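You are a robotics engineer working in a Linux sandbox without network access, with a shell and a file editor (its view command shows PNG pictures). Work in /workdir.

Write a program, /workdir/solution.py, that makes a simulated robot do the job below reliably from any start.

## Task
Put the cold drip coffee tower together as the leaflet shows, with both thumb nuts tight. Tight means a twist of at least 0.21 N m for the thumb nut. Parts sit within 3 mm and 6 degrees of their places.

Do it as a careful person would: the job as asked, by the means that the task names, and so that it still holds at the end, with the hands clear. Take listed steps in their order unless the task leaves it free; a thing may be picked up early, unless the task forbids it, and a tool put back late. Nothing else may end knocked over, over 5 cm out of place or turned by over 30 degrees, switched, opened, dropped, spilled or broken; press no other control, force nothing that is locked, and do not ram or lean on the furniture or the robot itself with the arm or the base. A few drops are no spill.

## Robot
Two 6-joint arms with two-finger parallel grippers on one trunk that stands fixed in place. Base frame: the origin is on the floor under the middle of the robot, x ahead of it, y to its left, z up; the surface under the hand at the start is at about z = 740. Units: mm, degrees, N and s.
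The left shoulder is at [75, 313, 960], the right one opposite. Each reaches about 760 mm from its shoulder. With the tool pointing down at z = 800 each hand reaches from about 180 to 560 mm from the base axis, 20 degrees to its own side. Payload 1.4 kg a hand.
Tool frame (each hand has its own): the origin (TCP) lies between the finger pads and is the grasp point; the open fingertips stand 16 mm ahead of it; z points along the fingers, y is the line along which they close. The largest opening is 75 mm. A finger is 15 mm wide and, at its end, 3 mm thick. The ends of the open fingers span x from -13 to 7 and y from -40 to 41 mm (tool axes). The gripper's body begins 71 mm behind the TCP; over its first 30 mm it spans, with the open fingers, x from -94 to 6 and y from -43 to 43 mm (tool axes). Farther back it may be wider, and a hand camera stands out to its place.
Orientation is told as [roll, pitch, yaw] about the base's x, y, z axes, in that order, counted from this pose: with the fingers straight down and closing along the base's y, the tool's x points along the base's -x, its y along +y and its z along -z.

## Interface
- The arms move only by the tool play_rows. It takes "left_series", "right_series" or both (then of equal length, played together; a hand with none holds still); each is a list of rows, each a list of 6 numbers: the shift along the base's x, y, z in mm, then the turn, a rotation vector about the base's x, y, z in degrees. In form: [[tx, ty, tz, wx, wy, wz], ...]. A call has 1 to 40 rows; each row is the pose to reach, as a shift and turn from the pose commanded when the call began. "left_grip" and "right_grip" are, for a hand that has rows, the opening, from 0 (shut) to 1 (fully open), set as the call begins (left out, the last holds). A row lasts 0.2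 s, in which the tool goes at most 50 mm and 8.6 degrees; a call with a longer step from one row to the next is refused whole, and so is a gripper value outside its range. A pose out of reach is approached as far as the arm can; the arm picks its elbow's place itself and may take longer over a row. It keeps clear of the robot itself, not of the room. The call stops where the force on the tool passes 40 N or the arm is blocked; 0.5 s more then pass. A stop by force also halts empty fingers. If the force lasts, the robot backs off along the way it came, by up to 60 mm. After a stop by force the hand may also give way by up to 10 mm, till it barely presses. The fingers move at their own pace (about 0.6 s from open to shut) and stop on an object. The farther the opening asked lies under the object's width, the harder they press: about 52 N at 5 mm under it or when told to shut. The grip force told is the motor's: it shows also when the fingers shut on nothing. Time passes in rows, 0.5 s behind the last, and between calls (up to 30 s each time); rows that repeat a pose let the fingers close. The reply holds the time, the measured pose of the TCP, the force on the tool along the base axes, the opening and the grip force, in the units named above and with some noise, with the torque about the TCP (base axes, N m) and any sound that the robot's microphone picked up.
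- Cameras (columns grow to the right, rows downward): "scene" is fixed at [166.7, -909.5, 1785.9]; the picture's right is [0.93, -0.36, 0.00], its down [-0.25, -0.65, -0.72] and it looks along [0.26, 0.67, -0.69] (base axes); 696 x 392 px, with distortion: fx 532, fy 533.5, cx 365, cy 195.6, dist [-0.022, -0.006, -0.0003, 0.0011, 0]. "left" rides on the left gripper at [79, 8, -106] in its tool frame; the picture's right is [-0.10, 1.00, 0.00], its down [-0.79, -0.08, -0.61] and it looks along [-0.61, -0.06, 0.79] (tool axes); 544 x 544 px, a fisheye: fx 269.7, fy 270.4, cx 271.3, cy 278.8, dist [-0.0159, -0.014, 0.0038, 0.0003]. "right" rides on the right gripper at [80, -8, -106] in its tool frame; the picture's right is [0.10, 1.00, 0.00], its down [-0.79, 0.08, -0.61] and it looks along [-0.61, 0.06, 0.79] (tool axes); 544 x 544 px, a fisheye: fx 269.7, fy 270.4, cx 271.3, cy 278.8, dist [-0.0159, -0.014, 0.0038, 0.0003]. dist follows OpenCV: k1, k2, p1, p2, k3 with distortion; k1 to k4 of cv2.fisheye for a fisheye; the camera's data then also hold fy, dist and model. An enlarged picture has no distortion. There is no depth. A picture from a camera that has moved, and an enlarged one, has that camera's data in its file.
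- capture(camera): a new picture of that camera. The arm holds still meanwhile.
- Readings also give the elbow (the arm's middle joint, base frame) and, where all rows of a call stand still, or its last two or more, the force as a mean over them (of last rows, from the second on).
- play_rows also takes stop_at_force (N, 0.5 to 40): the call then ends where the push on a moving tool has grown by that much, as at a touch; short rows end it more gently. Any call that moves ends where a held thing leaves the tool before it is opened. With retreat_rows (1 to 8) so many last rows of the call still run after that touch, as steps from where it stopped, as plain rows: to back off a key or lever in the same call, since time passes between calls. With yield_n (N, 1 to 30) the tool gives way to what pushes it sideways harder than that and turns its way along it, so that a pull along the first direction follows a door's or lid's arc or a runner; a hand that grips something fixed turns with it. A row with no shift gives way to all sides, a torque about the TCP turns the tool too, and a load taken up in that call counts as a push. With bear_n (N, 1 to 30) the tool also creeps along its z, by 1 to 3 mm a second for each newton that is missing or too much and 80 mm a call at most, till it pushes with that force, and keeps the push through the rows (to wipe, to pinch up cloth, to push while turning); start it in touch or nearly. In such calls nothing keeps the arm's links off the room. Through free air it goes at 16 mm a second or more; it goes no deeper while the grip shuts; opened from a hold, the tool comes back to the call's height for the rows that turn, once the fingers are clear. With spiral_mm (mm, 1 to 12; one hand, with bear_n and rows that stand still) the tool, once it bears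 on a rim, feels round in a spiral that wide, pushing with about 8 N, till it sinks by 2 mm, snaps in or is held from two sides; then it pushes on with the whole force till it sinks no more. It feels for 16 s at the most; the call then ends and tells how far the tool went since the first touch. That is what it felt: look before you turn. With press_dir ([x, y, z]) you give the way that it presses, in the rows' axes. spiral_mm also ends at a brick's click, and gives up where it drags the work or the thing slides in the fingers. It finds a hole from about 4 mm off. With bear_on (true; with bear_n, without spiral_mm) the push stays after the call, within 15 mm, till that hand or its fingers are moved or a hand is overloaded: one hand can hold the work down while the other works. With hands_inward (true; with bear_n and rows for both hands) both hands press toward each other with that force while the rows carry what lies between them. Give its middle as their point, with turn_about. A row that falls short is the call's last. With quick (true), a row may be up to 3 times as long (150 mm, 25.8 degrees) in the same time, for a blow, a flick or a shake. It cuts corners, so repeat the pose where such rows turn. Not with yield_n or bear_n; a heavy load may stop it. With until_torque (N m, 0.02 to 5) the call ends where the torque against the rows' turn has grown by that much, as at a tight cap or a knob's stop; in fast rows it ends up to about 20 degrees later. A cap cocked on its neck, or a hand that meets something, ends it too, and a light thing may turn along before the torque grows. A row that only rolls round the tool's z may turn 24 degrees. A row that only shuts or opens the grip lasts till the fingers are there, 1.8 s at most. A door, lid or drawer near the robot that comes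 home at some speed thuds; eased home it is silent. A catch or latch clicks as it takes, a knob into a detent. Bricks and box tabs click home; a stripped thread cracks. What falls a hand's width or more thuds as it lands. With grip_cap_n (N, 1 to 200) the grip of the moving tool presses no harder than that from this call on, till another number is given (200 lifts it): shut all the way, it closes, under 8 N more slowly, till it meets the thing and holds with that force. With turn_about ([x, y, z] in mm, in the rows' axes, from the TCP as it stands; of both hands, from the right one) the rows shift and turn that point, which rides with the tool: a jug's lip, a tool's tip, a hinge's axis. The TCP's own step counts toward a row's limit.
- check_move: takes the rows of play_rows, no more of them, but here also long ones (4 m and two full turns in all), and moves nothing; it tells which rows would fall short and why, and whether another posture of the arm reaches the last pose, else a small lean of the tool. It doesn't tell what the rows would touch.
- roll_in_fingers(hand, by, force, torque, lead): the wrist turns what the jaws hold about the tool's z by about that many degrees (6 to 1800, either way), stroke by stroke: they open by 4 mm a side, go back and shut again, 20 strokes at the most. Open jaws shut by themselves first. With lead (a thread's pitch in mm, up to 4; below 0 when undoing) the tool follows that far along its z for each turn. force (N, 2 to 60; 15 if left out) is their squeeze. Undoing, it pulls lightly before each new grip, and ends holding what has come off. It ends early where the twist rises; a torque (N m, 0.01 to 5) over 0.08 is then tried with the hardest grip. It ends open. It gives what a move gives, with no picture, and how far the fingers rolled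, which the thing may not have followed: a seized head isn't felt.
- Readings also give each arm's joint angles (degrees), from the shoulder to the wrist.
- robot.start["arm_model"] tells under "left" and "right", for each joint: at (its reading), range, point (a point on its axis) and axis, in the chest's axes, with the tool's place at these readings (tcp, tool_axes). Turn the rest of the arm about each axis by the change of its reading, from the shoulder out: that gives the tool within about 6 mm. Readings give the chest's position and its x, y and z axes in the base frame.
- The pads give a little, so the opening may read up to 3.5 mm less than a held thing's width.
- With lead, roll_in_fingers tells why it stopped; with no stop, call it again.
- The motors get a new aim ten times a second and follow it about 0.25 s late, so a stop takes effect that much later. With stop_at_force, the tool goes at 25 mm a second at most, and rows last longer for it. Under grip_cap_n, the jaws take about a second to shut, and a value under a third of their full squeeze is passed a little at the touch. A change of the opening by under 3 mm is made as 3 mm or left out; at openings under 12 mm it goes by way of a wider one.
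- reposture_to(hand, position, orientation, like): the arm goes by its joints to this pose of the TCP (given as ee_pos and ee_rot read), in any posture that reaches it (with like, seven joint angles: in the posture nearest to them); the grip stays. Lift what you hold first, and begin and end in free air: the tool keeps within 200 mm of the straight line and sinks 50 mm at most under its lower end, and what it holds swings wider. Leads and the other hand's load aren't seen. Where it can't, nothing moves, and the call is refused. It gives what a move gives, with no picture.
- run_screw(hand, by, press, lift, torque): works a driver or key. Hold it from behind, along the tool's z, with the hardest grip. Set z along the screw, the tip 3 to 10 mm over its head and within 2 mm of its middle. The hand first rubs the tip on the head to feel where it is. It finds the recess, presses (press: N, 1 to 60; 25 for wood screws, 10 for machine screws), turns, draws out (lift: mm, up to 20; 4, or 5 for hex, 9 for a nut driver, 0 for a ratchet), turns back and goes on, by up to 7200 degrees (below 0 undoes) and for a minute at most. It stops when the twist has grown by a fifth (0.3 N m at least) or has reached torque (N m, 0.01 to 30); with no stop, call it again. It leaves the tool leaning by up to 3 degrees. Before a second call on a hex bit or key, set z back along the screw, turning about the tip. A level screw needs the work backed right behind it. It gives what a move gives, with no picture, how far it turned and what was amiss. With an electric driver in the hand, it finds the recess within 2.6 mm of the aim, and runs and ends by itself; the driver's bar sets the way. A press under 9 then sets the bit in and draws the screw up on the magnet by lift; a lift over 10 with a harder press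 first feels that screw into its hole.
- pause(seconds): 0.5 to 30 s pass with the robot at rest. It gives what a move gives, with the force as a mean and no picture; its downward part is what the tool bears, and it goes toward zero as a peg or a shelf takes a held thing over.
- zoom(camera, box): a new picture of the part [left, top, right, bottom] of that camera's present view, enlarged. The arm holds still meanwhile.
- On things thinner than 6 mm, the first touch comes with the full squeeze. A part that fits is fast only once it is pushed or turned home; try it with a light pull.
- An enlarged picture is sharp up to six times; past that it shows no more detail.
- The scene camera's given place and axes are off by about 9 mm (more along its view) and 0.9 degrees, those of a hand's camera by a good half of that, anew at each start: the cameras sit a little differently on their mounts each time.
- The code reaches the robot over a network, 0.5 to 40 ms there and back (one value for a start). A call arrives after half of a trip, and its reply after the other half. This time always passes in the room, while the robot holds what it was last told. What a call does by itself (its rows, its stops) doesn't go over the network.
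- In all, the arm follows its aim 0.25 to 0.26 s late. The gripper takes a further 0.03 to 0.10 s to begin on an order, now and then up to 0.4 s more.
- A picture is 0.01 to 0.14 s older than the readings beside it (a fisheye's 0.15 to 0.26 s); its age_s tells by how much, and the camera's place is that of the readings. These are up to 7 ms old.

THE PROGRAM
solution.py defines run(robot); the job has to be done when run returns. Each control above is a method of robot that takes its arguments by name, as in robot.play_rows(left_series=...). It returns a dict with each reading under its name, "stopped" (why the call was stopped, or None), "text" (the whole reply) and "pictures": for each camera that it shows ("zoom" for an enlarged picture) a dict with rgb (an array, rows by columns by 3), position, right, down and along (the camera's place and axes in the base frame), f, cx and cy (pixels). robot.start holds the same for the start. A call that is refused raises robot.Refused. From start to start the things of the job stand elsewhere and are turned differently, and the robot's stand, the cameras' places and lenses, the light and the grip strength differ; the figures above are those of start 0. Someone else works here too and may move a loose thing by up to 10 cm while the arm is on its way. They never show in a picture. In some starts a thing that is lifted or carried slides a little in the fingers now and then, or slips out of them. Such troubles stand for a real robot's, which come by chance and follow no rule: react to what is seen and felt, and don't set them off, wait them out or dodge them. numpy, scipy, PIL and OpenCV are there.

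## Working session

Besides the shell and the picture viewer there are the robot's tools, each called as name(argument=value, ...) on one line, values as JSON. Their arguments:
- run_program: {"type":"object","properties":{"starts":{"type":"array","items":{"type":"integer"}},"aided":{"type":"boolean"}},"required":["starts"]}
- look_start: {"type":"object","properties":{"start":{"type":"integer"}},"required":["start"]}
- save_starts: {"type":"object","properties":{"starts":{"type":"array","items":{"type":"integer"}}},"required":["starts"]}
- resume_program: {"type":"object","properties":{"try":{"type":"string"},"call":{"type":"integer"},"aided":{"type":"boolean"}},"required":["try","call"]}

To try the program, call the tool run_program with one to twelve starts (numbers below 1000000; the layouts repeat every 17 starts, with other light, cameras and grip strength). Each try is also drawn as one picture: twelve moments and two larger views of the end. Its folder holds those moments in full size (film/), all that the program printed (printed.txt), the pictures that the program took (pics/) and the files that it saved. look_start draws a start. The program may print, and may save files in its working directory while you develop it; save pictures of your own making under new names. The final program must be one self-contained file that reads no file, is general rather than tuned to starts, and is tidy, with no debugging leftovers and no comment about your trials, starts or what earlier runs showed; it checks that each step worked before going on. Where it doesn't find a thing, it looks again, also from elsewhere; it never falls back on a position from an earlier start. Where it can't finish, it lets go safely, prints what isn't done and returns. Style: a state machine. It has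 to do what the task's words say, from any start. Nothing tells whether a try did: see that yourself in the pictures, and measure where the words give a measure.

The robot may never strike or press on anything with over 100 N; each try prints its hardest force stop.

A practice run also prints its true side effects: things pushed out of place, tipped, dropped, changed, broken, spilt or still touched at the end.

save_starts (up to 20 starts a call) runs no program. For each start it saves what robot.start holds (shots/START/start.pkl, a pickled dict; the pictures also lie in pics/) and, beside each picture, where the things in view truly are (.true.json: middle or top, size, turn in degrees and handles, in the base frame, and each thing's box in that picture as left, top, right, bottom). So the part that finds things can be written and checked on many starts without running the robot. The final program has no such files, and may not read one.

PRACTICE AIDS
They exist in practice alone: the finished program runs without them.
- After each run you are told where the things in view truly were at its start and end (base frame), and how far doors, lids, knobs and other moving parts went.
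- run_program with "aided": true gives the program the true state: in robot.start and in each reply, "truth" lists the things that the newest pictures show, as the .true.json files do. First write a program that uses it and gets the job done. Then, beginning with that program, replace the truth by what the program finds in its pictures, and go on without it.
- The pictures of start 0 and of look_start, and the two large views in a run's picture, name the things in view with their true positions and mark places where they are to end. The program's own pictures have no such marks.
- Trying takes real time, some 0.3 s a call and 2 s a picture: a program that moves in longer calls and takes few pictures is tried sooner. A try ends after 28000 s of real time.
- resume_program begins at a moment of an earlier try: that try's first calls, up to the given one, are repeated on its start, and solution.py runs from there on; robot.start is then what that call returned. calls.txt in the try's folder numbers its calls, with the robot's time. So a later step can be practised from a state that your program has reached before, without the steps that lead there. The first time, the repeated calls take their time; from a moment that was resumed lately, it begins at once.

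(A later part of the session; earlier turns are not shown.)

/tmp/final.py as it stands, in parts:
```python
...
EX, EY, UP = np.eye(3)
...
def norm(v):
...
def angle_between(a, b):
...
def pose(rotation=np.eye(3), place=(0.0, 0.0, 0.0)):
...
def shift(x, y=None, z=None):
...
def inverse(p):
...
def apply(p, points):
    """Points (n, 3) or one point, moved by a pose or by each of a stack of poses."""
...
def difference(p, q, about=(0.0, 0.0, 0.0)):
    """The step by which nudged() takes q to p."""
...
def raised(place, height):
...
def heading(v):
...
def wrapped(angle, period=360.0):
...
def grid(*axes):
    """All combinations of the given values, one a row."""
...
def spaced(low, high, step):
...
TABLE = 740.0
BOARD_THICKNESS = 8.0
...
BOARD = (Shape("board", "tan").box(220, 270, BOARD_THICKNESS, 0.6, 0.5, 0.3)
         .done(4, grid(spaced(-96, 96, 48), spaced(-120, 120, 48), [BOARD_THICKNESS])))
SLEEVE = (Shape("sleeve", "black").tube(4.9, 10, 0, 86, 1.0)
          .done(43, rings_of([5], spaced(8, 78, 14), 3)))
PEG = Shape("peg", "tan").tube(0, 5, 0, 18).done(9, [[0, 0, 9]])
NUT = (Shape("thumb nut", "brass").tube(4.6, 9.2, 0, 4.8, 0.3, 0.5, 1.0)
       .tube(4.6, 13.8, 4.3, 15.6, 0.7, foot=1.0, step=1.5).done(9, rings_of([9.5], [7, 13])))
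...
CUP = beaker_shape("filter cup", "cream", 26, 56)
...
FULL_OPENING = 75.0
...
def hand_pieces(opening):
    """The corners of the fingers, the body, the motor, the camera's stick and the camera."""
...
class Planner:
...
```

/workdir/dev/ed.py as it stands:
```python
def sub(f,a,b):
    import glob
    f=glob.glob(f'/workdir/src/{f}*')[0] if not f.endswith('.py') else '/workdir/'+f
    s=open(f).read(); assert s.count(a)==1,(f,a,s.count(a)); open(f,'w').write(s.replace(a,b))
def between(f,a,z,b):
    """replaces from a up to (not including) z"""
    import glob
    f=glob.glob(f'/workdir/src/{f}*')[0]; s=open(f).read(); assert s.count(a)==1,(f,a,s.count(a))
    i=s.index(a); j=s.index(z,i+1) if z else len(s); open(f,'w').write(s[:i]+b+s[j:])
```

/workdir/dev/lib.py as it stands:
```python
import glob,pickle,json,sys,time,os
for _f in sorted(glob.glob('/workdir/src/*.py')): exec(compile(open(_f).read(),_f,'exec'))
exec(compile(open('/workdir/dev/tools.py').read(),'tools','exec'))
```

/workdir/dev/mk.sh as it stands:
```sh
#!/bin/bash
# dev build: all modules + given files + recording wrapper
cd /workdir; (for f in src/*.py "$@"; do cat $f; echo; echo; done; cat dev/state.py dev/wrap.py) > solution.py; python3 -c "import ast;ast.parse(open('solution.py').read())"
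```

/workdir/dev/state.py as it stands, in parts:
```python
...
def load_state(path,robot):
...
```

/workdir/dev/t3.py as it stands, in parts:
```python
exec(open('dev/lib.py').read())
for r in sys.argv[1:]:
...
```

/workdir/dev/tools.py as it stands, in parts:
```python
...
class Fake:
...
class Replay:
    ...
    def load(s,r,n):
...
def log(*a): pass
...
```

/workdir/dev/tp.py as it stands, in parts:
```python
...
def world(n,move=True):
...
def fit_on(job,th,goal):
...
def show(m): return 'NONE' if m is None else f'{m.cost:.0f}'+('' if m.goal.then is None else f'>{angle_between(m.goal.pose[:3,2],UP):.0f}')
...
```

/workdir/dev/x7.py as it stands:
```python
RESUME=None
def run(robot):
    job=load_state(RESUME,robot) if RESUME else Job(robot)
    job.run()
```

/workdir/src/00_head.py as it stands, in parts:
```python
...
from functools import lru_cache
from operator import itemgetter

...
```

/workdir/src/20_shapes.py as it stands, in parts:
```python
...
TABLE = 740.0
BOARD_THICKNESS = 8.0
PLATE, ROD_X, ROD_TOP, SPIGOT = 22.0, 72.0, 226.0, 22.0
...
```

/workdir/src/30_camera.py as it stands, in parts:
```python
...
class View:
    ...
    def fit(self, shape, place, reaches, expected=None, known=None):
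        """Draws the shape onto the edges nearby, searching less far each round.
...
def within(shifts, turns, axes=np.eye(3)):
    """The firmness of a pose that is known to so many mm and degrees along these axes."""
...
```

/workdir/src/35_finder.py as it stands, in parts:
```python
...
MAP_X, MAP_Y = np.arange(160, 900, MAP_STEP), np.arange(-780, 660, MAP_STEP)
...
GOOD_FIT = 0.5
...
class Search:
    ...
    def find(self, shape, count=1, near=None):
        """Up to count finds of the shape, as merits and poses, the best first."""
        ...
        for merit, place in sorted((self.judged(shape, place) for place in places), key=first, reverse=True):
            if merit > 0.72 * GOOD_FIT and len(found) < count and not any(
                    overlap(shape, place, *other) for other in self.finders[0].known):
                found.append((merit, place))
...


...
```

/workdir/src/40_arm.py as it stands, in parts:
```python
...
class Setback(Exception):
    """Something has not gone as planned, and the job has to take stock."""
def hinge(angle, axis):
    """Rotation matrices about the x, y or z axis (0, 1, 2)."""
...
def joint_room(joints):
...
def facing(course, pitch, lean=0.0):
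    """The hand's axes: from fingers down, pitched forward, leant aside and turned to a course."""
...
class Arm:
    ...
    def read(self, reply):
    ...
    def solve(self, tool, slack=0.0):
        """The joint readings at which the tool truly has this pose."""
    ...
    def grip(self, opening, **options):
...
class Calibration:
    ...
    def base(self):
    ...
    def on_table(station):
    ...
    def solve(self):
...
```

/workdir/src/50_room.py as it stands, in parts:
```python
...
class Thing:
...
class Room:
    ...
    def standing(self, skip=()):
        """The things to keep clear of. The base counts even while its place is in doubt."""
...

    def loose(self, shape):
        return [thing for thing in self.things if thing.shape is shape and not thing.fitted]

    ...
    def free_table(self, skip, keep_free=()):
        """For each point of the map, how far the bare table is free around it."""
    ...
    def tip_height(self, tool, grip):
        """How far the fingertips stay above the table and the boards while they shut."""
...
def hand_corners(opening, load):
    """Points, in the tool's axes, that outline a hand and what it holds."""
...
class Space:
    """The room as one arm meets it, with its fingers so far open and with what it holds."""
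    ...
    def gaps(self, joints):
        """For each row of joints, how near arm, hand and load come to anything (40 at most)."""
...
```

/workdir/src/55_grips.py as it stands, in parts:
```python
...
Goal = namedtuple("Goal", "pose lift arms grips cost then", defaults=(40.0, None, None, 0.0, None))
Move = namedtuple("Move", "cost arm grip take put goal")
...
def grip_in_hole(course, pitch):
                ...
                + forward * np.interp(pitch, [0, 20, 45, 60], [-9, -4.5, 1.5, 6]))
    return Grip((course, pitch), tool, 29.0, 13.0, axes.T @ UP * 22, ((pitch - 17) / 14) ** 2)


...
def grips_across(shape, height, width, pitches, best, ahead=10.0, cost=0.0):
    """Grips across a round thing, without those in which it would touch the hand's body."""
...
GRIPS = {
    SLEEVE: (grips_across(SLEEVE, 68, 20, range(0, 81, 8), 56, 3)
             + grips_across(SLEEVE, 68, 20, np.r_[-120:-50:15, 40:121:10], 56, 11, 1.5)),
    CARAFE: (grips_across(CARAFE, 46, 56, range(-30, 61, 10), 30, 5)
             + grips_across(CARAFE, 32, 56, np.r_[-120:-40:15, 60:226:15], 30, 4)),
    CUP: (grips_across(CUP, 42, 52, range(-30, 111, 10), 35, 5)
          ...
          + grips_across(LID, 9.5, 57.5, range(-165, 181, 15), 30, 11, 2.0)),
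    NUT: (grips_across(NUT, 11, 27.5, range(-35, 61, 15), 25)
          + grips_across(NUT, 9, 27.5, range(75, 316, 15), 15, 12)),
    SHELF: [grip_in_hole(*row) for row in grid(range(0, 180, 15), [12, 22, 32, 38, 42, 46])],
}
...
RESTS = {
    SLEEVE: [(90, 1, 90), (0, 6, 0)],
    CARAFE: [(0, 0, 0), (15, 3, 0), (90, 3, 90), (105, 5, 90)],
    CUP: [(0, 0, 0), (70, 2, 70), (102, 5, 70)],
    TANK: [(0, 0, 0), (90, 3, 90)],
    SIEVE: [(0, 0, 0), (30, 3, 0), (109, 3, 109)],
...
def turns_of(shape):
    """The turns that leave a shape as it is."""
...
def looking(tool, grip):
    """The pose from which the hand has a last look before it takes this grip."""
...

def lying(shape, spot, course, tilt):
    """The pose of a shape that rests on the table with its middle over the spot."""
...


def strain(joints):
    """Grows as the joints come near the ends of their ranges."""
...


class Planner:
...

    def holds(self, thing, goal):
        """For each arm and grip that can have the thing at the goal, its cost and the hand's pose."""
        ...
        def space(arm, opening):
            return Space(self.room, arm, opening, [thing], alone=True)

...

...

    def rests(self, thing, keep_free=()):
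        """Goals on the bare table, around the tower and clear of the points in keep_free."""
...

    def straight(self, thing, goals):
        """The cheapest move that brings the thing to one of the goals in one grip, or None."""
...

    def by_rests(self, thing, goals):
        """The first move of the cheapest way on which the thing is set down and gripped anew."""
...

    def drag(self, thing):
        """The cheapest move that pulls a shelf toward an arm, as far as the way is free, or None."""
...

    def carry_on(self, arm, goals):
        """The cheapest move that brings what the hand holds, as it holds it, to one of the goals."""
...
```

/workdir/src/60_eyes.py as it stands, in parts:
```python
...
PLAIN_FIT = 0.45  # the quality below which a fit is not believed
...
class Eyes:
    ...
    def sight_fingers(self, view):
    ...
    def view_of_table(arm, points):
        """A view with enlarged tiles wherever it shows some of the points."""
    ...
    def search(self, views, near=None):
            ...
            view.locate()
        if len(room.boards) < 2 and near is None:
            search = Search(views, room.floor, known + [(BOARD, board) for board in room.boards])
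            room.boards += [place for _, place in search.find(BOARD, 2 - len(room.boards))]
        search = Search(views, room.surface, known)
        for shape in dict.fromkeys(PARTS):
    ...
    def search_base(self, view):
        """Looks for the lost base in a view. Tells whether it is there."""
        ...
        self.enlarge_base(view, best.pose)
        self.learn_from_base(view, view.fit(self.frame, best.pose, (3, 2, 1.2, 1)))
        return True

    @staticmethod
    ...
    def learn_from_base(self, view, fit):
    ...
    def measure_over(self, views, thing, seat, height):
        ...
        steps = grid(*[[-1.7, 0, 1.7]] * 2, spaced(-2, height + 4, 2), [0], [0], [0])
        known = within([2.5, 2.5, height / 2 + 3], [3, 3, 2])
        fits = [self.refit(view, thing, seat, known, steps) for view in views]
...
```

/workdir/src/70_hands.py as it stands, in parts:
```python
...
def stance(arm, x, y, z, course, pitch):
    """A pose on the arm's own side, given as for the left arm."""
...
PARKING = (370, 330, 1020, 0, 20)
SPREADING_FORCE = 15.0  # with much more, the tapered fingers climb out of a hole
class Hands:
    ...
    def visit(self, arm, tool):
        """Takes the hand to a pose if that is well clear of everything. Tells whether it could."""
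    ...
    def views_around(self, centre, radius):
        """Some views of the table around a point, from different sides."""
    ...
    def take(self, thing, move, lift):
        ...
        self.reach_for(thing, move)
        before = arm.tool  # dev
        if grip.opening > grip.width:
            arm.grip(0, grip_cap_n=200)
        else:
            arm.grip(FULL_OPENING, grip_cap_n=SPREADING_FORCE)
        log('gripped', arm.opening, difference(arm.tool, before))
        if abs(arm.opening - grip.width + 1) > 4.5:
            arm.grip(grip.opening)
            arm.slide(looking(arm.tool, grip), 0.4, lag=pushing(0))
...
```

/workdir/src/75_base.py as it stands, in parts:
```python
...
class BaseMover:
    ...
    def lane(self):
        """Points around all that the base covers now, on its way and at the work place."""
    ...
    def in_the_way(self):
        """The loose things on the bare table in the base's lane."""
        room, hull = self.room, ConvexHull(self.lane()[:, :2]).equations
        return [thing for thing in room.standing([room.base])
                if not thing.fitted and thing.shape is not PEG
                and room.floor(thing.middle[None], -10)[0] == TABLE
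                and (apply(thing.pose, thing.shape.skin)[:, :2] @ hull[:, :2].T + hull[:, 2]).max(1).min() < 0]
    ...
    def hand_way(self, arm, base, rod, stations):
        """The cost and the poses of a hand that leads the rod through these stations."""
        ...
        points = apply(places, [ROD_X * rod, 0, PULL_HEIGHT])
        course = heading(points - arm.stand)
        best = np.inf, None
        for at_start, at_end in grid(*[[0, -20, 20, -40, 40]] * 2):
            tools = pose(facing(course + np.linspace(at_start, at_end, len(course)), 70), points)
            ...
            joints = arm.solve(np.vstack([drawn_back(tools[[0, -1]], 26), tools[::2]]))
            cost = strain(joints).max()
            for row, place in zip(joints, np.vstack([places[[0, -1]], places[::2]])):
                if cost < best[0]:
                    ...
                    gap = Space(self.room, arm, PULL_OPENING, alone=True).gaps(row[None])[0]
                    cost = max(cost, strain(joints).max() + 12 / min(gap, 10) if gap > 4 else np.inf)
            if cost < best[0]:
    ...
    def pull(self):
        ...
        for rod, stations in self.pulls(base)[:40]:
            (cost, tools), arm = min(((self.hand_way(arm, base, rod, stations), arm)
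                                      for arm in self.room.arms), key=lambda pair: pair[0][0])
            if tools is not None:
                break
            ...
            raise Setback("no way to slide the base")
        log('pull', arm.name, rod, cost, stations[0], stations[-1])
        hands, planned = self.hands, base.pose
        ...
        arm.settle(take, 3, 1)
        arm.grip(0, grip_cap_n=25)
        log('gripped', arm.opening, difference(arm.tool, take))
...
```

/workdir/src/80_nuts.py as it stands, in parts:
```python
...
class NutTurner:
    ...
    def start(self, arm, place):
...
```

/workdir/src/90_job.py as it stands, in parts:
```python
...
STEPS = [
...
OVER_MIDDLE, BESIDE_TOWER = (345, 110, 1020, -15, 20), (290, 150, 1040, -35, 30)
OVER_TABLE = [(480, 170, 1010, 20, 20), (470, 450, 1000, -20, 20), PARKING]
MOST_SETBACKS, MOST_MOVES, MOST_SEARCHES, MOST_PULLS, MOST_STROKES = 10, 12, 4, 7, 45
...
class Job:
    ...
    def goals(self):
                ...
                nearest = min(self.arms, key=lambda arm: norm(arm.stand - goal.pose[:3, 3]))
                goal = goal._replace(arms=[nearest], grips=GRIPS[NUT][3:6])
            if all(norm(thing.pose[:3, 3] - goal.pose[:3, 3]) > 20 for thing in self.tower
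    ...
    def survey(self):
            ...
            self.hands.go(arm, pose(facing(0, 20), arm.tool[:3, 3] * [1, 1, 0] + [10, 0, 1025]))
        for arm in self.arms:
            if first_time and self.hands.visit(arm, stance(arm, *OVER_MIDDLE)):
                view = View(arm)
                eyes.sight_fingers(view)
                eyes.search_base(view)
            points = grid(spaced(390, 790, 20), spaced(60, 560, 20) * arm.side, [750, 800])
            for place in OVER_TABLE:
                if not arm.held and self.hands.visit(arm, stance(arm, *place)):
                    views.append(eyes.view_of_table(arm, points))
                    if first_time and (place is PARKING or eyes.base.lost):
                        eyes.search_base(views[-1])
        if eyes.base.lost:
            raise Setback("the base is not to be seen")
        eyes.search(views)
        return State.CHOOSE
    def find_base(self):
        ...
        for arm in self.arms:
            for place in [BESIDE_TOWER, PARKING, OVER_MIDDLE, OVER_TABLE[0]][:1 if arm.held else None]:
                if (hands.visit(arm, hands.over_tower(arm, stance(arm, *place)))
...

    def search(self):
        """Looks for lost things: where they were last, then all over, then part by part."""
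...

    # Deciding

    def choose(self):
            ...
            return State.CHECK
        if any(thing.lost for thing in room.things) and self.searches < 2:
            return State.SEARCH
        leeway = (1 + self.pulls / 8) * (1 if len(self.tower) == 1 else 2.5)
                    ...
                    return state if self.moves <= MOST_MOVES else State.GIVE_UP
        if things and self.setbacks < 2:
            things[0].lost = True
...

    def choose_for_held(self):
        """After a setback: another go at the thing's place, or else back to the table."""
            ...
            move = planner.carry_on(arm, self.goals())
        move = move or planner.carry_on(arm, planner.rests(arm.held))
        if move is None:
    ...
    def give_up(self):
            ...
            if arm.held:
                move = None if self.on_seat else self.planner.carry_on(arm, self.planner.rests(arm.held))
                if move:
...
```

```bash
cd /workdir && export OMP_NUM_THREADS=1 OPENBLAS_NUM_THREADS=1; python3 - <<'E'
exec(open('/workdir/dev/ed.py').read())
# pulls
sub('75','''        course = heading(points - arm.stand)
        best = np.inf, None
''','''        course, best = heading(points - arm.stand), (np.inf, None)
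        twist = wrapped(np.diff(stations[:, 2] - course)).sum()
''')
sub('75','''            cost = strain(joints).max()
''','''            cost = least = strain(joints).max() + abs(at_end - at_start - twist) / 25
''')
sub('75','''max(cost, strain(joints).max() + 12 / min(gap, 10) if gap > 4 else np.inf)''','''max(cost, least + 12 / min(gap, 10) if gap > 4 else np.inf)''')
sub('75','grip_cap_n=25','grip_cap_n=16')
sub('75','''            (cost, tools), arm = min(((self.hand_way(arm, base, rod, stations), arm)
                                      for arm in self.room.arms), key=lambda pair: pair[0][0])
''','''            _, tools, arm = min(((*self.hand_way(arm, base, rod, stations), arm)
                                 for arm in self.room.arms), key=first)
''')
sub('75',"rod, cost, stations[0]","rod, stations[0]")
# shelf
sub('55','29.0, 13.0, axes.T','26.5, 13.0, axes.T')
sub('55','[12, 22, 32, 38, 42, 46]','[12, 22, 30, 36]')
sub('70','''        before = arm.tool  # dev
        if grip.opening > grip.width:
            arm.grip(0, grip_cap_n=200)
        else:
            arm.grip(FULL_OPENING, grip_cap_n=SPREADING_FORCE)
        log('gripped', arm.opening, difference(arm.tool, before))
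        if abs(arm.opening - grip.width + 1) > 4.5:
''','''        before, inside = arm.tool, grip.opening < grip.width
        arm.grip(FULL_OPENING if inside else 0, grip_cap_n=SPREADING_FORCE if inside else 200)
        log('gripped', arm.opening, difference(arm.tool, before))
        if abs(arm.opening - grip.width + 1) > 4.5 or (inside and (arm.tool - before)[2, 3] > 4):
''')
sub('55','''grips_across(NUT, 11, 27.5, range(-35, 61, 15), 25)''','''grips_across(NUT, 11, 27.5, [10, 25, 40, -35, -20, -5, 46, 55], 25)''')
sub('90','GRIPS[NUT][3:6]','GRIPS[NUT][:3]')
# seat prior
sub('60','within([2.5, 2.5, height / 2 + 3], [3, 3, 2])','within([2.5, 2.5, 6], [3, 3, 2])')
# cup threshold
sub('35','''            if merit > 0.72 * GOOD_FIT and len(found) < count and not any(
''','''            if merit > (0.96 if shape is CUP else 0.72) * GOOD_FIT and len(found) < count and not any(
''')
# base sighting
sub('60','''        self.learn_from_base(view, view.fit(self.frame, best.pose, (3, 2, 1.2, 1)))
        return True
''','''        fit = view.fit(self.frame, best.pose, (3, 2, 1.2, 1))
        if fit.quality < (PLAIN_FIT if built else GOOD_FIT):
            return False
        self.learn_from_base(view, fit)
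        return True
''')
between('90','''        for arm in self.arms:
            if first_time and self.hands.visit''','''        if eyes.base.lost:
            raise Setback("the base is not to be seen")
        eyes.search(views)''','''        for arm in self.arms:
            points = grid(spaced(290, 790, 20), spaced(60, 560, 20) * arm.side, [750, 800])
            sighted = not first_time
            for place in OVER_TABLE:
                if not arm.held and self.hands.visit(arm, stance(arm, *place)):
                    views.append(eyes.view_of_table(arm, points))
                    if first_time and place is OVER_MIDDLE:
                        eyes.sight_fingers(views[-1])
                    if not sighted or (first_time and place is PARKING):
                        sighted = eyes.search_base(views[-1])
''')
sub('90','''OVER_TABLE = [(480''','''OVER_TABLE = [OVER_MIDDLE, (480''')
sub('90','''[BESIDE_TOWER, PARKING, OVER_MIDDLE, OVER_TABLE[0]]''','''[BESIDE_TOWER, PARKING, *OVER_TABLE[:2]]''')
# boards
sub('60','''        if len(room.boards) < 2 and near is None:
''','''        if len(room.boards) < BOARDS:
''')
sub('60','''search.find(BOARD, 2 - len(room.boards))]
''','''search.find(BOARD, BOARDS - len(room.boards))]
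            log('boards', *[np.r_[b[:2, 3], heading(b[:3, 0])] for b in room.boards])
''')
sub('20','''BOARD_THICKNESS = 8.0''','''BOARDS, BOARD_THICKNESS = 2, 8.0''')
sub('90','''        if any(thing.lost for thing in room.things) and self.searches < 2:
''','''        if self.misses_something() and self.searches < 2:
''')
between('90','''    def search(self):''','''    # Deciding''','''    def misses_something(self):
        """The boards matter only while the base may still have to be slid past them."""
        return (any(thing.lost for thing in self.room.things)
                or (len(self.room.boards) < BOARDS and len(self.tower) == 1))

    def search(self):
        """Looks for lost things: where they were last, then all over, then part by part."""
        self.searches += 1
        last_seen = [thing.middle for thing in self.room.things if thing.lost and thing.pose is not None]
        if self.searches % 2 and last_seen:
            regions = [(centre, 130 + 20 * self.searches) for centre in last_seen]
        elif self.searches == 2 and last_seen:
            return State.SURVEY
        else:
            regions = [(centre, 170) for centre in grid([600, 360], [-330, 0, 330], [TABLE])]
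        for centre, radius in regions:
            centre = np.r_[centre[:2], TABLE + 20]
            views = self.hands.views_around(centre, radius - 30)
            if views:
                self.eyes.search(views, (centre, radius + 30))
            if not self.misses_something():
                self.searches = 0
                break
        return State.CHOOSE

''')
# set-down fallback
between('55','''    def rests(self, thing, keep_free=()):''','''    def straight(''','''    def free_spots(self, thing, keep_free=()):
        """Points on the bare table, around the tower and clear of the points in keep_free."""
        points = grid(MAP_X, MAP_Y, [TABLE])
        free = self.room.free_table([thing], keep_free) - thing.shape.radius
        for x, y in ((340, 270), (340, -270), (450, 0), (400, 400), (400, -400)):
            away = norm(points - [x, y, TABLE]) + 1.5 * (75 - free).clip(0)
            i = np.where((free > 22) & (points[:, 0] > 290), away, np.inf).argmin()
            if free[i] > 22:
                yield points[i]

    def rests(self, thing, keep_free=()):
        """Goals at which the thing may wait on the table."""
        shape = thing.shape
        return [Goal(lying(shape, spot, course, tilt), cost=cost + self.SETTING_DOWN,
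                     then=lying(shape, spot, course, then))
                for spot in self.free_spots(thing, keep_free) for tilt, cost, then in RESTS[shape]
                for course in range(0, 360 if tilt else 1 if shape.round else 180, 30)]

''')
open('/workdir/src/55_grips.py','a').write('''
    def put_away(self, arm):
        """A move that sets down what the hand holds: at a rest, or else just as it hangs there."""
        thing, shape = arm.held, arm.held.shape
        moves, space = [], Space(self.room, arm, thing.grip.opening, [thing], alone=True)
        for spot in self.free_spots(thing):
            for pitch in range(0, 61, 10):
                axes = facing(heading(spot - arm.stand), pitch) @ thing.in_hand[:3, :3]
                goal = Goal(on_table(shape, spot, axes), then=shift(spot))
                tool = goal.pose @ inverse(thing.in_hand)
                joints = arm.solve(np.array([tool, raised(tool, goal.lift)]))
                if joint_room(joints).min() > 1 and space.gaps(joints).min() > 2:
                    cost = strain(joints).max() + apply(goal.pose, shape.middle)[2] - TABLE
                    moves.append(Move(cost, arm, thing.grip._replace(pose=inverse(thing.in_hand)),
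                                      arm.tool, tool, goal))
        return self.carry_on(arm, self.rests(thing)) or min(moves, key=first, default=None)
''')
between('55','def lying(','def strain(','''def on_table(shape, spot, axes):
    """The pose of a shape, turned to these axes, that touches the table with its middle over the spot."""
    return pose(axes, spot - axes @ shape.middle * [1, 1, 0] - UP * (shape.skin @ axes[2]).min())


def lying(shape, spot, course, tilt):
    return on_table(shape, spot, hinge(course, 2) @ hinge(tilt, 1))


''')
sub('90','''move = move or planner.carry_on(arm, planner.rests(arm.held))''','''move = move or planner.put_away(arm)''')
sub('90','''self.planner.carry_on(arm, self.planner.rests(arm.held))''','''self.planner.put_away(arm)''')
E
cat > dev/t1.py <<'E'
exec(open('dev/lib.py').read())
job=load_state('runs/037_start2/state_541.pkl',Fake({})); room=job.room
th=room.loose(CUP)[0]; th.lost=False
t=time.time(); m=job.planner.straight(th,job.goals()) or job.planner.by_rests(th,job.goals()); print(time.time()-t)
print(m and (m.cost,m.grip.name,m.arm.solve(m.take),m.goal.pose[:3,3],m.goal.pose[:3,2]))
import glob
f=sorted(glob.glob('runs/037_start10/state_*'),key=lambda s:int(s.split('_')[-1][:-4])); print(f[-3:])
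job=load_state(f[-1],Fake({})); arm=job.move.arm; print(arm.held and arm.held.shape.name)
m=job.planner.put_away(arm); print(m and (m.cost,m.goal.pose))
E
python3 dev/t1.py
```

```text
1.380934715270996
None
['runs/037_start10/state_1055.pkl', 'runs/037_start10/state_1093.pkl', 'runs/037_start10/state_1094.pkl']
shelf
(np.float64(27.007897984001488), array([[  -0.99,    0.08,    0.15,  321.12],
       [  -0.14,   -0.88,   -0.45, -264.33],
       [   0.09,   -0.46,    0.88,  761.22],
       [   0.  ,    0.  ,    0.  ,    1.  ]]))
```

```bash
cd /workdir && export OMP_NUM_THREADS=1 OPENBLAS_NUM_THREADS=1; cat > dev/t1.py <<'E'
exec(open('dev/lib.py').read())
job=load_state('runs/037_start2/state_541.pkl',Fake({})); room=job.room
th=room.loose(CUP)[0]; arm=job.arms[1]; th.lost=False
for grip in GRIPS[CUP]:
    tools = th.pose @ turns_of(th.shape) @ grip.pose
    lowest = apply(tools, np.vstack(hand_pieces(round(grip.opening))))[..., 2].min(1)
    for tool,lo in zip(tools,lowest):
        if abs(tool[2,1])<.1 and tool[2,2]<.1 and tool[0,2]>0.3 and grip.width==37:
            ways=np.array([tool,tool@shift(grip.retreat*.7),looking(tool,grip),raised(tool,40)])
            j=arm.solve(ways)
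            print(grip.name,'pitch',angle_between(tool[:3,2],-UP).round(),'low',lo.round(),'room',joint_room(j),j[0],Space(room,arm,grip.opening,[th],alone=True).gaps(j),room.tip_height(tool,grip).round())
print(job.planner.holds(th,Goal(th.pose)).keys())
st=pickle.load(open('shots/2/start.pkl','rb')); print([j['range'] for j in st['arm_model']['right']['joints']] if 'joints' in st['arm_model']['right'] else st['arm_model']['right'])
E
python3 dev/t1.py
```

```text
(100, 9, 37) pitch 30.0 low 749.0 room [-10.74 -10.74 -10.74 -10.74] [ 6.42 86.17 13.01 54.29  4.99  6.64] [27.14 28.26 39.75 32.78] 9.0
(105, 9, 37) pitch 35.0 low 748.0 room [-10.75 -10.75 -10.75 -10.75] [ 6.55 86.89 13.   48.51  5.38  6.25] [21.77 25.98 33.58 30.15] 8.0
(110, 9, 37) pitch 40.0 low 748.0 room [-10.76 -10.76  -2.45 -10.76] [ 6.67 87.85 13.   42.48  5.75  5.82] [ 3.26 17.41 26.44 27.3 ] 8.0
(115, 9, 37) pitch 45.0 low 748.0 room [-10.77  14.35  24.33 -10.77] [ 6.79 89.08 12.99 36.18  6.08  5.34] [-8.24  3.45 26.55 18.59] 8.0
(120, 9, 37) pitch 50.0 low 749.0 room [16.54 29.44 37.51 15.83] [ 6.89 77.3  40.29 15.64  6.37  4.82] [-10.72  -4.74  22.11  10.16] 9.0
(125, 9, 37) pitch 55.0 low 742.0 room [28.77 39.36 47.01 29.06] [ 6.99 73.17 52.52  2.53  6.62  4.27] [-6.31 -7.36 11.43  1.27] 9.0
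(130, 9, 37) pitch 60.0 low 729.0 room [37.05 46.53 53.26 38.04] [ 7.08 71.24 60.8  -8.84  6.8   3.68] [-19.01  -8.21  -0.55  -8.58] 9.0
dict_keys([])
{'at': [-24.58, 5.2, 0.0, 97.2, 77.28, 90.7, -24.31], 'range': [[-148.0, 173.0], [-88.0, 118.0], [0.0, 0.0], [2.0, 175.0], [-88.0, 88.0], [2.0, 178.0], [-118.0, 118.0]], 'point': [[60.0, -300.0, -40.9], [78.2, -308.3, 0.0], [78.2, -308.3, 0.0], [100.0, -318.3, 262.9], [329.3, -423.2, 268.9], [365.6, -439.8, 195.1], [329.6, -423.8, 159.6]], 'axis': [[0.0, 0.0, 1.0], [0.416, 0.9094, 0.0], [0.0, 0.0, 0.0], [0.416, 0.9094, 0.0], [0.416, 0.9094, 0.0], [-0.9093, 0.416, -0.0056], [0.0, -0.0134, -0.9999]], 'slides': [False, False, False, False, False, False, False], 'tcp': [285.6, -425.4, 28.6], 'tool_axes': [[-1.0, 0.0048, 0.0], [0.0048, 0.9999, -0.0134], [0.0, -0.0134, -0.9999]]}
```

```bash
cd /workdir && export OMP_NUM_THREADS=1 OPENBLAS_NUM_THREADS=1; python3 - <<'E'
exec(open('/workdir/dev/ed.py').read())
sub('00','from operator','from itertools import combinations\nfrom operator')
sub('55','def holds(self, thing, goal):','def holds(self, thing, goal, gone=()):')
sub('55','arm, opening, [thing], alone=True)','arm, opening, [thing, *gone], alone=True)')
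sub('55','''    def drag(self, thing):''','''    def aside(self, things, keep_free):
        """The first of the things that can be moved clear of these points, and its move."""
        for thing in things:
            move = self.straight(thing, self.rests(thing, [keep_free]))
            if move:
                return thing, move
        return None

    def make_room(self, thing):
        """Something that is in the hand's way to the thing, and the move that takes it aside."""
        near = [other for other in self.room.lying_about()
                if other is not thing and norm(other.middle - thing.middle) < 260]
        for gone in [*combinations(near, 1), *combinations(near, 2)]:
            for _, tool, grip in sorted(self.holds(thing, Goal(thing.pose), gone).values(), key=first)[:1]:
                found = self.aside(gone, apply(tool, hand_corners(grip.opening, None)))
                if found:
                    return found
        return None

    def drag(self, thing):''')
sub('50','''    def loose(self, shape):''','''    def lying_about(self):
        return [thing for thing in self.standing([self.base])
                if not thing.fitted and thing.shape is not PEG]

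    def loose(self, shape):''')
sub('75','''        return [thing for thing in room.standing([room.base])
                if not thing.fitted and thing.shape is not PEG
                and room.floor''','''        return [thing for thing in room.lying_about()
                if room.floor''')
between('90','''        if things and self.setbacks < 2:''','''    def choose_for_held''','''        for found in map(planner.make_room, things if self.moves < MOST_MOVES else []):
            if found:
                (self.thing, self.move), self.moves = found, self.moves + 1
                return State.TAKE
        if things and self.setbacks < 2:
            things[0].lost = True
            raise Setback(f"no grip on the {self.step.shape.name} is free")
        self.trouble = "it is out of reach" if things else "it is not to be found"
        return State.GIVE_UP

    def clear_lane(self):
        found = self.moves < 4 and self.planner.aside(self.mover.in_the_way(), self.mover.lane())
        if not found:
            return State.SLIDE_BASE
        (self.thing, self.move), self.moves = found, self.moves + 1
        return State.TAKE

''')
E
cat > dev/t1.py <<'E'
exec(open('dev/lib.py').read())
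job=load_state('runs/037_start2/state_541.pkl',Fake({})); room=job.room
th=room.loose(CUP)[0]; th.lost=False
for i in range(4):
    t=time.time(); s=job.choose(); m=job.move; print(s,job.thing.shape.name,round(time.time()-t),m.cost,m.grip.name,m.arm.solve(m.take),m.goal.pose[:3,3],m.goal.pose[:3,2])
    if m.goal.then is None: break
    job.thing.pose=m.goal.then
E
python3 dev/t1.py
cat >> dev/tp.py <<'E'
def play(job):
    """plans a whole job offline; gives the list of moves"""
    out=[]; job.eyes.calibration.stations=[np.array([320,0,90.])]; job.room.base.lost=False; job.misses_something=lambda:False
    for t in job.room.things[1:]:
        if t.shape is SLEEVE and not t.lost: job.room.things.append(Thing(PEG,t.pose))
    while len(job.tower)<=len(STEPS):
        job.setbacks=2; job.searches=9
        s=job.choose()
        if s is State.GIVE_UP:
            out.append(f'**{job.step.shape.name}:{job.trouble}**'); fit_on(job,job.room.loose(job.step.shape)[0],job.goals()[0]); job.begin_step(); continue
        m=job.move
        if s is State.DRAG: out.append('drag'); job.thing.pose=m.goal.pose
        elif m.goal.then is not None: out.append(job.thing.shape.name[-5:]+':'+show(m)); job.thing.pose=m.goal.then
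        else:
            if m.cost>14: out.append(job.thing.shape.name[-5:]+':'+show(m))
            fit_on(job,job.thing,m.goal); job.begin_step()
    return out
if __name__=='__main__' and sys.argv[1]=='layouts':
    for n in map(int,sys.argv[2:]):
        t=time.time(); print(n,*play(world(n)),f'{time.time()-t:.0f}s',flush=True)
E
python3 dev/tp.py layouts $(seq 0 16)
```

```text
State.TAKE lid 19 15.838738812579098 (40, 10.0, 18) [ 7.96 45.36 94.32  4.63 -0.99  1.63] [ 391. -429.  740.] [0. 0. 1.]
State.TAKE filter cup 18 33.36455959877538 (120, 9, 37) [ 6.89 77.3  40.29 15.64  6.37  4.82] [ 285.96 -291.96  756.91] [ 0.47 -0.81  0.34]
State.TAKE filter cup 1 6.125334607653359 (40, 5, 52) [-25.82  43.22 109.75  52.99 -22.88  27.35] [316.82  -8.63 838.  ] [0. 0. 1.]
0 drag 16s
1 drag 21s
2 **filter cup:it is out of reach** 20s
3 b nut:51>90 b nut:28>15 67s
4 **thumb nut:it is out of reach** 21s
5 r cup:28>70 41s
6 16s
7 14s
8 tank:28>90 19s
9 14s
10 **thumb nut:it is out of reach** 15s
11 14s
12 b nut:49>90 b nut:28>15 58s
13 tank:28>90 25s
14 r cup:23>0 drag tank:29>90 41s
15 **thumb nut:it is out of reach** 18s
16 17s
```

```bash
cd /workdir
bash dev/mk.sh dev/x7.py && python3 dev/final.py /tmp/final.py | tail -30; sed -n '/    def survey/,/    def find_base/p' src/90_job.py
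```

```text
unused in search {'merit'}
undefined set()
never used set() set() set() {'force'}
2863 lines; 4 over 110
    def survey(self):
        """Looks over the whole table. The base also tells how the arms' readings err."""
        eyes, views, first_time = self.eyes, [], self.room.base.pose is None
        for arm in self.arms if first_time else []:
            self.hands.go(arm, pose(facing(0, 20), arm.tool[:3, 3] * [1, 1, 0] + [10, 0, 1025]))
        for arm in self.arms:
            points = grid(spaced(290, 790, 20), spaced(60, 560, 20) * arm.side, [750, 800])
            sighted = not first_time
            for place in OVER_TABLE:
                if not arm.held and self.hands.visit(arm, stance(arm, *place)):
                    views.append(eyes.view_of_table(arm, points))
                    if first_time and place is OVER_MIDDLE:
                        eyes.sight_fingers(views[-1])
                    if not sighted or (first_time and place is PARKING):
                        sighted = eyes.search_base(views[-1])
        if eyes.base.lost:
            raise Setback("the base is not to be seen")
        eyes.search(views)
        return State.CHOOSE

    def find_base(self):
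```

run_program(starts=[36,41,42,43,44,46])

```text
start 36: the program ran to its end; ended at 2022 s after 1845 calls; force stops 0; side effects: none; picture: runs/039_start36/film.png
truly, at the start (base frame, mm): dripper base middle [476.0, -4.0, 853.0], turned 2.0 degrees; pillar sleeve middle [447.0, 330.0, 791.0], turned -86.0 degrees; pillar sleeve middle [468.0, -272.0, 791.0], turned -91.0 degrees; dripper shelf middle [664.0, 305.0, 754.0], turned -66.0 degrees; pillar sleeve middle [453.0, 260.0, 791.0], turned -86.0 degrees; pillar sleeve middle [470.0, -202.0, 791.0], turned -91.0 degrees; dripper shelf middle [537.0, 166.0, 754.0], turned 88.0 degrees; small carafe middle [531.0, -115.0, 781.0], turned -10.0 degrees; filter cup middle [746.0, -234.0, 766.0], turned -76.0 degrees; coffee sieve middle [429.0, -327.0, 769.0], turned -176.0 degrees; dripper tank middle [697.0, -131.0, 789.0], turned 62.0 degrees; knobbed lid middle [572.0, -225.0, 763.0], turned -99.0 degrees; thumb nut middle [516.0, 401.0, 748.0], turned 78.0 degrees; thumb nut middle [445.0, -152.0, 756.0], turned 7.0 degrees; dripper frame board middle [552.0, 267.0, 753.0], turned -86.0 degrees; tea towel middle [152.0, -800.0, 880.0], its own corners [[-63.0, -642.0, 880.0], [-66.0, -942.0, 881.0], [357.0, -951.0, 880.0], [359.0, -651.0, 880.0]], 100% lying open
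truly, at the end (base frame, mm): dripper base middle [318.0, -15.0, 853.0], turned -95.0 degrees; pillar sleeve middle [311.0, -86.0, 903.0], turned -143.0 degrees; pillar sleeve middle [325.0, 57.0, 805.0], turned -25.0 degrees; dripper shelf middle [318.0, -15.0, 952.0], turned -95.0 degrees; pillar sleeve middle [325.0, 57.0, 903.0], turned -120.0 degrees; pillar sleeve middle [312.0, -86.0, 805.0], turned -35.0 degrees; dripper shelf middle [318.0, -14.0, 854.0], turned 85.0 degrees; small carafe middle [318.0, -15.0, 795.0], turned -39.0 degrees; filter cup middle [318.0, -13.0, 866.0], turned -65.0 degrees; coffee sieve middle [319.0, -13.0, 888.0], turned -123.0 degrees; dripper tank middle [319.0, -14.0, 977.0], turned 93.0 degrees; knobbed lid middle [320.0, -13.0, 1025.0], turned -63.0 degrees; thumb nut middle [325.0, 57.0, 966.0], turned 121.0 degrees; thumb nut middle [311.0, -86.0, 966.0], turned 170.0 degrees; dripper frame board middle [550.0, 266.0, 753.0], turned -86.0 degrees; dripper cup board middle [570.0, -206.0, 753.0], turned -91.0 degrees

start 41: the program ran to its end; ended at 1765 s after 1667 calls; force stops 0; side effects: none; picture: runs/039_start41/film.png
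truly, at the start (base frame, mm): dripper base middle [486.0, 36.0, 853.0], turned 29.0 degrees; pillar sleeve middle [478.0, 389.0, 791.0], turned -98.0 degrees; pillar sleeve middle [482.0, -287.0, 791.0], turned -92.0 degrees; dripper shelf middle [710.0, 325.0, 754.0], turned -178.0 degrees; pillar sleeve middle [469.0, 320.0, 791.0], turned -98.0 degrees; pillar sleeve middle [484.0, -217.0, 791.0], turned -92.0 degrees; dripper shelf middle [554.0, 388.0, 754.0], turned 74.0 degrees; small carafe middle [576.0, -154.0, 781.0], turned -92.0 degrees; filter cup middle [685.0, -253.0, 776.0], turned 150.0 degrees; coffee sieve middle [438.0, -145.0, 769.0], turned 80.0 degrees; dripper tank middle [676.0, -157.0, 789.0], turned -92.0 degrees; knobbed lid middle [556.0, -297.0, 763.0], turned -1.0 degrees; thumb nut middle [487.0, 251.0, 756.0], turned 87.0 degrees; thumb nut middle [437.0, -298.0, 751.0], turned 104.0 degrees; dripper frame board middle [568.0, 307.0, 753.0], turned -98.0 degrees; dripper cup board middle [584.0, -220.0, 753.0], turned -92.0 degrees
truly, at the end (base frame, mm): dripper base middle [314.0, -27.0, 853.0], turned 106.0 degrees; pillar sleeve middle [295.0, 42.0, 903.0], turned -149.0 degrees; pillar sleeve middle [333.0, -96.0, 903.0], turned -49.0 degrees; dripper shelf middle [314.0, -27.0, 952.0], turned 106.0 degrees; pillar sleeve middle [295.0, 43.0, 805.0], turned 161.0 degrees; pillar sleeve middle [334.0, -96.0, 805.0], turned -6.0 degrees; dripper shelf middle [315.0, -27.0, 854.0], turned 105.0 degrees; small carafe middle [315.0, -26.0, 795.0], turned -87.0 degrees; filter cup middle [316.0, -26.0, 866.0], turned -179.0 degrees; coffee sieve middle [315.0, -27.0, 888.0], turned 110.0 degrees; dripper tank middle [315.0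, -26.0, 977.0], turned -55.0 degrees; knobbed lid middle [316.0, -26.0, 1025.0], turned 43.0 degrees; thumb nut middle [295.0, 43.0, 966.0], turned -177.0 degrees; thumb nut middle [334.0, -96.0, 966.0], turned -58.0 degrees; dripper frame board middle [568.0, 307.0, 753.0], turned -98.0 degrees; dripper cup board middle [584.0, -219.0, 753.0], turned -92.0 degrees

start 42: the program ran to its end; ended at 674 s after 728 calls; force stops 0; side effects: none; picture: runs/039_start42/film.png
truly, at the start (base frame, mm): dripper base middle [486.0, -161.0, 853.0], turned -89.0 degrees; pillar sleeve middle [403.0, 178.0, 791.0], turned -94.0 degrees; pillar sleeve middle [424.0, -481.0, 791.0], turned -87.0 degrees; dripper shelf middle [623.0, 57.0, 754.0], turned -101.0 degrees; pillar sleeve middle [399.0, 108.0, 791.0], turned -94.0 degrees; pillar sleeve middle [420.0, -412.0, 791.0], turned -87.0 degrees; dripper shelf middle [521.0, 149.0, 754.0], turned 82.0 degrees; small carafe middle [507.0, -342.0, 781.0], turned -87.0 degrees; filter cup middle [341.0, -326.0, 766.0], turned -151.0 degrees; coffee sieve middle [504.0, -436.0, 772.0], turned 23.0 degrees; dripper tank middle [695.0, -363.0, 773.0], turned 102.0 degrees; knobbed lid middle [516.0, -525.0, 762.0], turned 39.0 degrees; thumb nut middle [422.0, 8.0, 756.0], turned -87.0 degrees; thumb nut middle [576.0, -325.0, 756.0], turned 86.0 degrees; dripper frame board middle [498.0, 101.0, 753.0], turned -94.0 degrees; dripper cup board middle [520.0, -407.0, 753.0], turned -87.0 degrees
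truly, at the end (base frame, mm): dripper base middle [299.0, -3.0, 853.0], turned -83.0 degrees; pillar sleeve middle [403.0, 178.0, 791.0], turned -94.0 degrees; pillar sleeve middle [309.0, -74.0, 805.0], turned -4.0 degrees; dripper shelf middle [623.0, 57.0, 754.0], turned -101.0 degrees; pillar sleeve middle [290.0, 68.0, 805.0], turned -159.0 degrees; pillar sleeve middle [420.0, -411.0, 791.0], turned -87.0 degrees; dripper shelf middle [300.0, -3.0, 854.0], turned 97.0 degrees; small carafe middle [300.0, -2.0, 795.0], turned -52.0 degrees; filter cup middle [301.0, -2.0, 866.0], turned -3.0 degrees; coffee sieve middle [504.0, -436.0, 772.0], turned 23.0 degrees; dripper tank middle [695.0, -363.0, 773.0], turned 102.0 degrees; knobbed lid middle [516.0, -525.0, 762.0], turned 39.0 degrees; thumb nut middle [422.0, 9.0, 756.0], turned -87.0 degrees; thumb nut middle [576.0, -325.0, 756.0], turned 86.0 degrees; dripper cup board middle [520.0, -407.0, 753.0], turned -87.0 degrees; dripper frame board middle [498.0, 102.0, 753.0], turned -94.0 degrees
Not done: sieve (there is no free way)
Not done: sleeve (there is no free way)
Not done: sleeve (there is no free way)
Not done: shelf (there is no free way)
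Not done: thumb nut (there is no free way)
Not done: thumb nut (there is no free way)
Not done: tank (there is no free way)
Not done: lid (there is no free way)

start 43: the program ran to its end; ended at 1802 s after 1878 calls; force stops 0; side effects: none; picture: runs/039_start43/film.png
truly, at the start (base frame, mm): dripper base middle [488.0, -11.0, 853.0], turned -165.0 degrees; pillar sleeve middle [477.0, 265.0, 791.0], turned -87.0 degrees; pillar sleeve middle [478.0, -333.0, 791.0], turned -87.0 degrees; dripper shelf middle [685.0, 176.0, 754.0], turned 73.0 degrees; pillar sleeve middle [480.0, 195.0, 791.0], turned -87.0 degrees; pillar sleeve middle [475.0, -263.0, 791.0], turned -87.0 degrees; dripper shelf middle [580.0, 200.0, 754.0], turned -88.0 degrees; small carafe middle [521.0, -178.0, 781.0], turned 77.0 degrees; filter cup middle [682.0, -327.0, 776.0], turned 15.0 degrees; coffee sieve middle [568.0, -259.0, 772.0], turned 10.0 degrees; dripper tank middle [689.0, -227.0, 789.0], turned 44.0 degrees; knobbed lid middle [560.0, -347.0, 763.0], turned -77.0 degrees; thumb nut middle [433.0, 223.0, 751.0], turned -75.0 degrees; thumb nut middle [448.0, -144.0, 750.0], turned 85.0 degrees; dripper cup board middle [575.0, -259.0, 753.0], turned -87.0 degrees; tea towel middle [152.0, -850.0, 880.0], its own corners [[-63.0, -692.0, 880.0], [-66.0, -992.0, 881.0], [357.0, -1001.0, 880.0], [359.0, -701.0, 880.0]], 100% lying open
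truly, at the end (base frame, mm): dripper base middle [334.0, -1.0, 853.0], turned -91.0 degrees; pillar sleeve middle [336.0, 71.0, 903.0], turned -109.0 degrees; pillar sleeve middle [333.0, -73.0, 903.0], turned -41.0 degrees; dripper shelf middle [334.0, -1.0, 952.0], turned 89.0 degrees; pillar sleeve middle [336.0, 71.0, 805.0], turned -177.0 degrees; pillar sleeve middle [333.0, -73.0, 805.0], turned 11.0 degrees; dripper shelf middle [335.0, -1.0, 854.0], turned -91.0 degrees; small carafe middle [333.0, -1.0, 795.0], turned 55.0 degrees; filter cup middle [335.0, 0.0, 866.0], turned 30.0 degrees; coffee sieve middle [336.0, 1.0, 888.0], turned 36.0 degrees; dripper tank middle [335.0, 0.0, 977.0], turned 88.0 degrees; knobbed lid middle [336.0, 0.0, 1025.0], turned -30.0 degrees; thumb nut middle [335.0, 71.0, 966.0], turned 34.0 degrees; thumb nut middle [333.0, -73.0, 966.0], turned 160.0 degrees; dripper cup board middle [575.0, -259.0, 753.0], turned -87.0 degrees; dripper frame board middle [580.0, 201.0, 753.0], turned -87.0 degrees

start 44: the program ran to its end; ended at 1915 s after 2002 calls; force stops 0; side effects: none; picture: runs/039_start44/film.png
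truly, at the start (base frame, mm): dripper base middle [471.0, -251.0, 853.0], turned 12.0 degrees; pillar sleeve middle [431.0, 70.0, 791.0], turned -91.0 degrees; pillar sleeve middle [430.0, -585.0, 791.0], turned -78.0 degrees; dripper shelf middle [657.0, 90.0, 754.0], turned -132.0 degrees; pillar sleeve middle [430.0, 0.0, 791.0], turned -91.0 degrees; pillar sleeve middle [416.0, -517.0, 791.0], turned -78.0 degrees; dripper shelf middle [530.0, -2.0, 754.0], turned -92.0 degrees; small carafe middle [497.0, -372.0, 778.0], turned -154.0 degrees; filter cup middle [624.0, -579.0, 776.0], turned 119.0 degrees; coffee sieve middle [398.0, -391.0, 768.0], turned 65.0 degrees; dripper tank middle [626.0, -456.0, 789.0], turned -121.0 degrees; knobbed lid middle [529.0, -611.0, 763.0], turned -7.0 degrees; thumb nut middle [372.0, -50.0, 748.0], turned 52.0 degrees; thumb nut middle [477.0, -495.0, 756.0], turned -25.0 degrees; dripper cup board middle [514.0, -497.0, 753.0], turned -78.0 degrees
truly, at the end (base frame, mm): dripper base middle [323.0, 6.0, 853.0], turned 90.0 degrees; pillar sleeve middle [322.0, 78.0, 805.0], turned -130.0 degrees; pillar sleeve middle [322.0, 78.0, 903.0], turned 17.0 degrees; dripper shelf middle [323.0, 5.0, 952.0], turned -90.0 degrees; pillar sleeve middle [323.0, -66.0, 805.0], turned -85.0 degrees; pillar sleeve middle [324.0, -66.0, 903.0], turned -5.0 degrees; dripper shelf middle [323.0, 6.0, 854.0], turned -90.0 degrees; small carafe middle [323.0, 7.0, 795.0], turned 131.0 degrees; filter cup middle [322.0, 7.0, 866.0], turned 149.0 degrees; coffee sieve middle [323.0, 8.0, 888.0], turned 104.0 degrees; dripper tank middle [323.0, 7.0, 977.0], turned -58.0 degrees; knobbed lid middle [323.0, 7.0, 1025.0], turned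 82.0 degrees; thumb nut middle [322.0, 78.0, 966.0], turned 165.0 degrees; thumb nut middle [324.0, -66.0, 966.0], turned -179.0 degrees; dripper cup board middle [514.0, -497.0, 753.0], turned -78.0 degrees

start 46: the program ran to its end; ended at 1840 s after 1926 calls; force stops 0; side effects: none; picture: runs/039_start46/film.png
truly, at the start (base frame, mm): dripper base middle [480.0, 85.0, 853.0], turned -14.0 degrees; pillar sleeve middle [471.0, 374.0, 791.0], turned -91.0 degrees; pillar sleeve middle [437.0, -216.0, 791.0], turned -96.0 degrees; dripper shelf middle [655.0, 238.0, 754.0], turned 94.0 degrees; pillar sleeve middle [470.0, 304.0, 791.0], turned -91.0 degrees; pillar sleeve middle [444.0, -146.0, 791.0], turned -96.0 degrees; dripper shelf middle [570.0, 302.0, 754.0], turned -92.0 degrees; small carafe middle [553.0, -85.0, 781.0], turned 112.0 degrees; filter cup middle [645.0, -174.0, 776.0], turned 170.0 degrees; coffee sieve middle [673.0, -72.0, 772.0], turned 170.0 degrees; dripper tank middle [606.0, -247.0, 789.0], turned -11.0 degrees; knobbed lid middle [486.0, -271.0, 761.0], turned -95.0 degrees; thumb nut middle [420.0, 256.0, 753.0], turned 85.0 degrees; thumb nut middle [489.0, -33.0, 752.0], turned -127.0 degrees; tea towel middle [152.0, -750.0, 880.0], its own corners [[-63.0, -592.0, 880.0], [-66.0, -892.0, 881.0], [357.0, -901.0, 880.0], [359.0, -601.0, 880.0]], 100% lying open; dripper frame board middle [570.0, 302.0, 753.0], turned -91.0 degrees
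truly, at the end (base frame, mm): dripper base middle [327.0, -7.0, 853.0], turned -86.0 degrees; pillar sleeve middle [322.0, 65.0, 903.0], turned -150.0 degrees; pillar sleeve middle [331.0, -79.0, 903.0], turned -72.0 degrees; dripper shelf middle [327.0, -7.0, 952.0], turned 94.0 degrees; pillar sleeve middle [322.0, 65.0, 805.0], turned 167.0 degrees; pillar sleeve middle [331.0, -79.0, 805.0], turned -25.0 degrees; dripper shelf middle [327.0, -7.0, 854.0], turned -87.0 degrees; small carafe middle [326.0, -6.0, 795.0], turned 97.0 degrees; filter cup middle [326.0, -7.0, 866.0], turned 123.0 degrees; coffee sieve middle [327.0, -8.0, 888.0], turned -167.0 degrees; dripper tank middle [328.0, -6.0, 977.0], turned 28.0 degrees; knobbed lid middle [328.0, -6.0, 1025.0], turned -36.0 degrees; thumb nut middle [322.0, 65.0, 966.0], turned 127.0 degrees; thumb nut middle [331.0, -79.0, 966.0], turned 2.0 degrees; dripper frame board middle [570.0, 302.0, 753.0], turned -91.0 degrees; dripper cup board middle [545.0, -159.0, 753.0], turned -95.0 degrees
```

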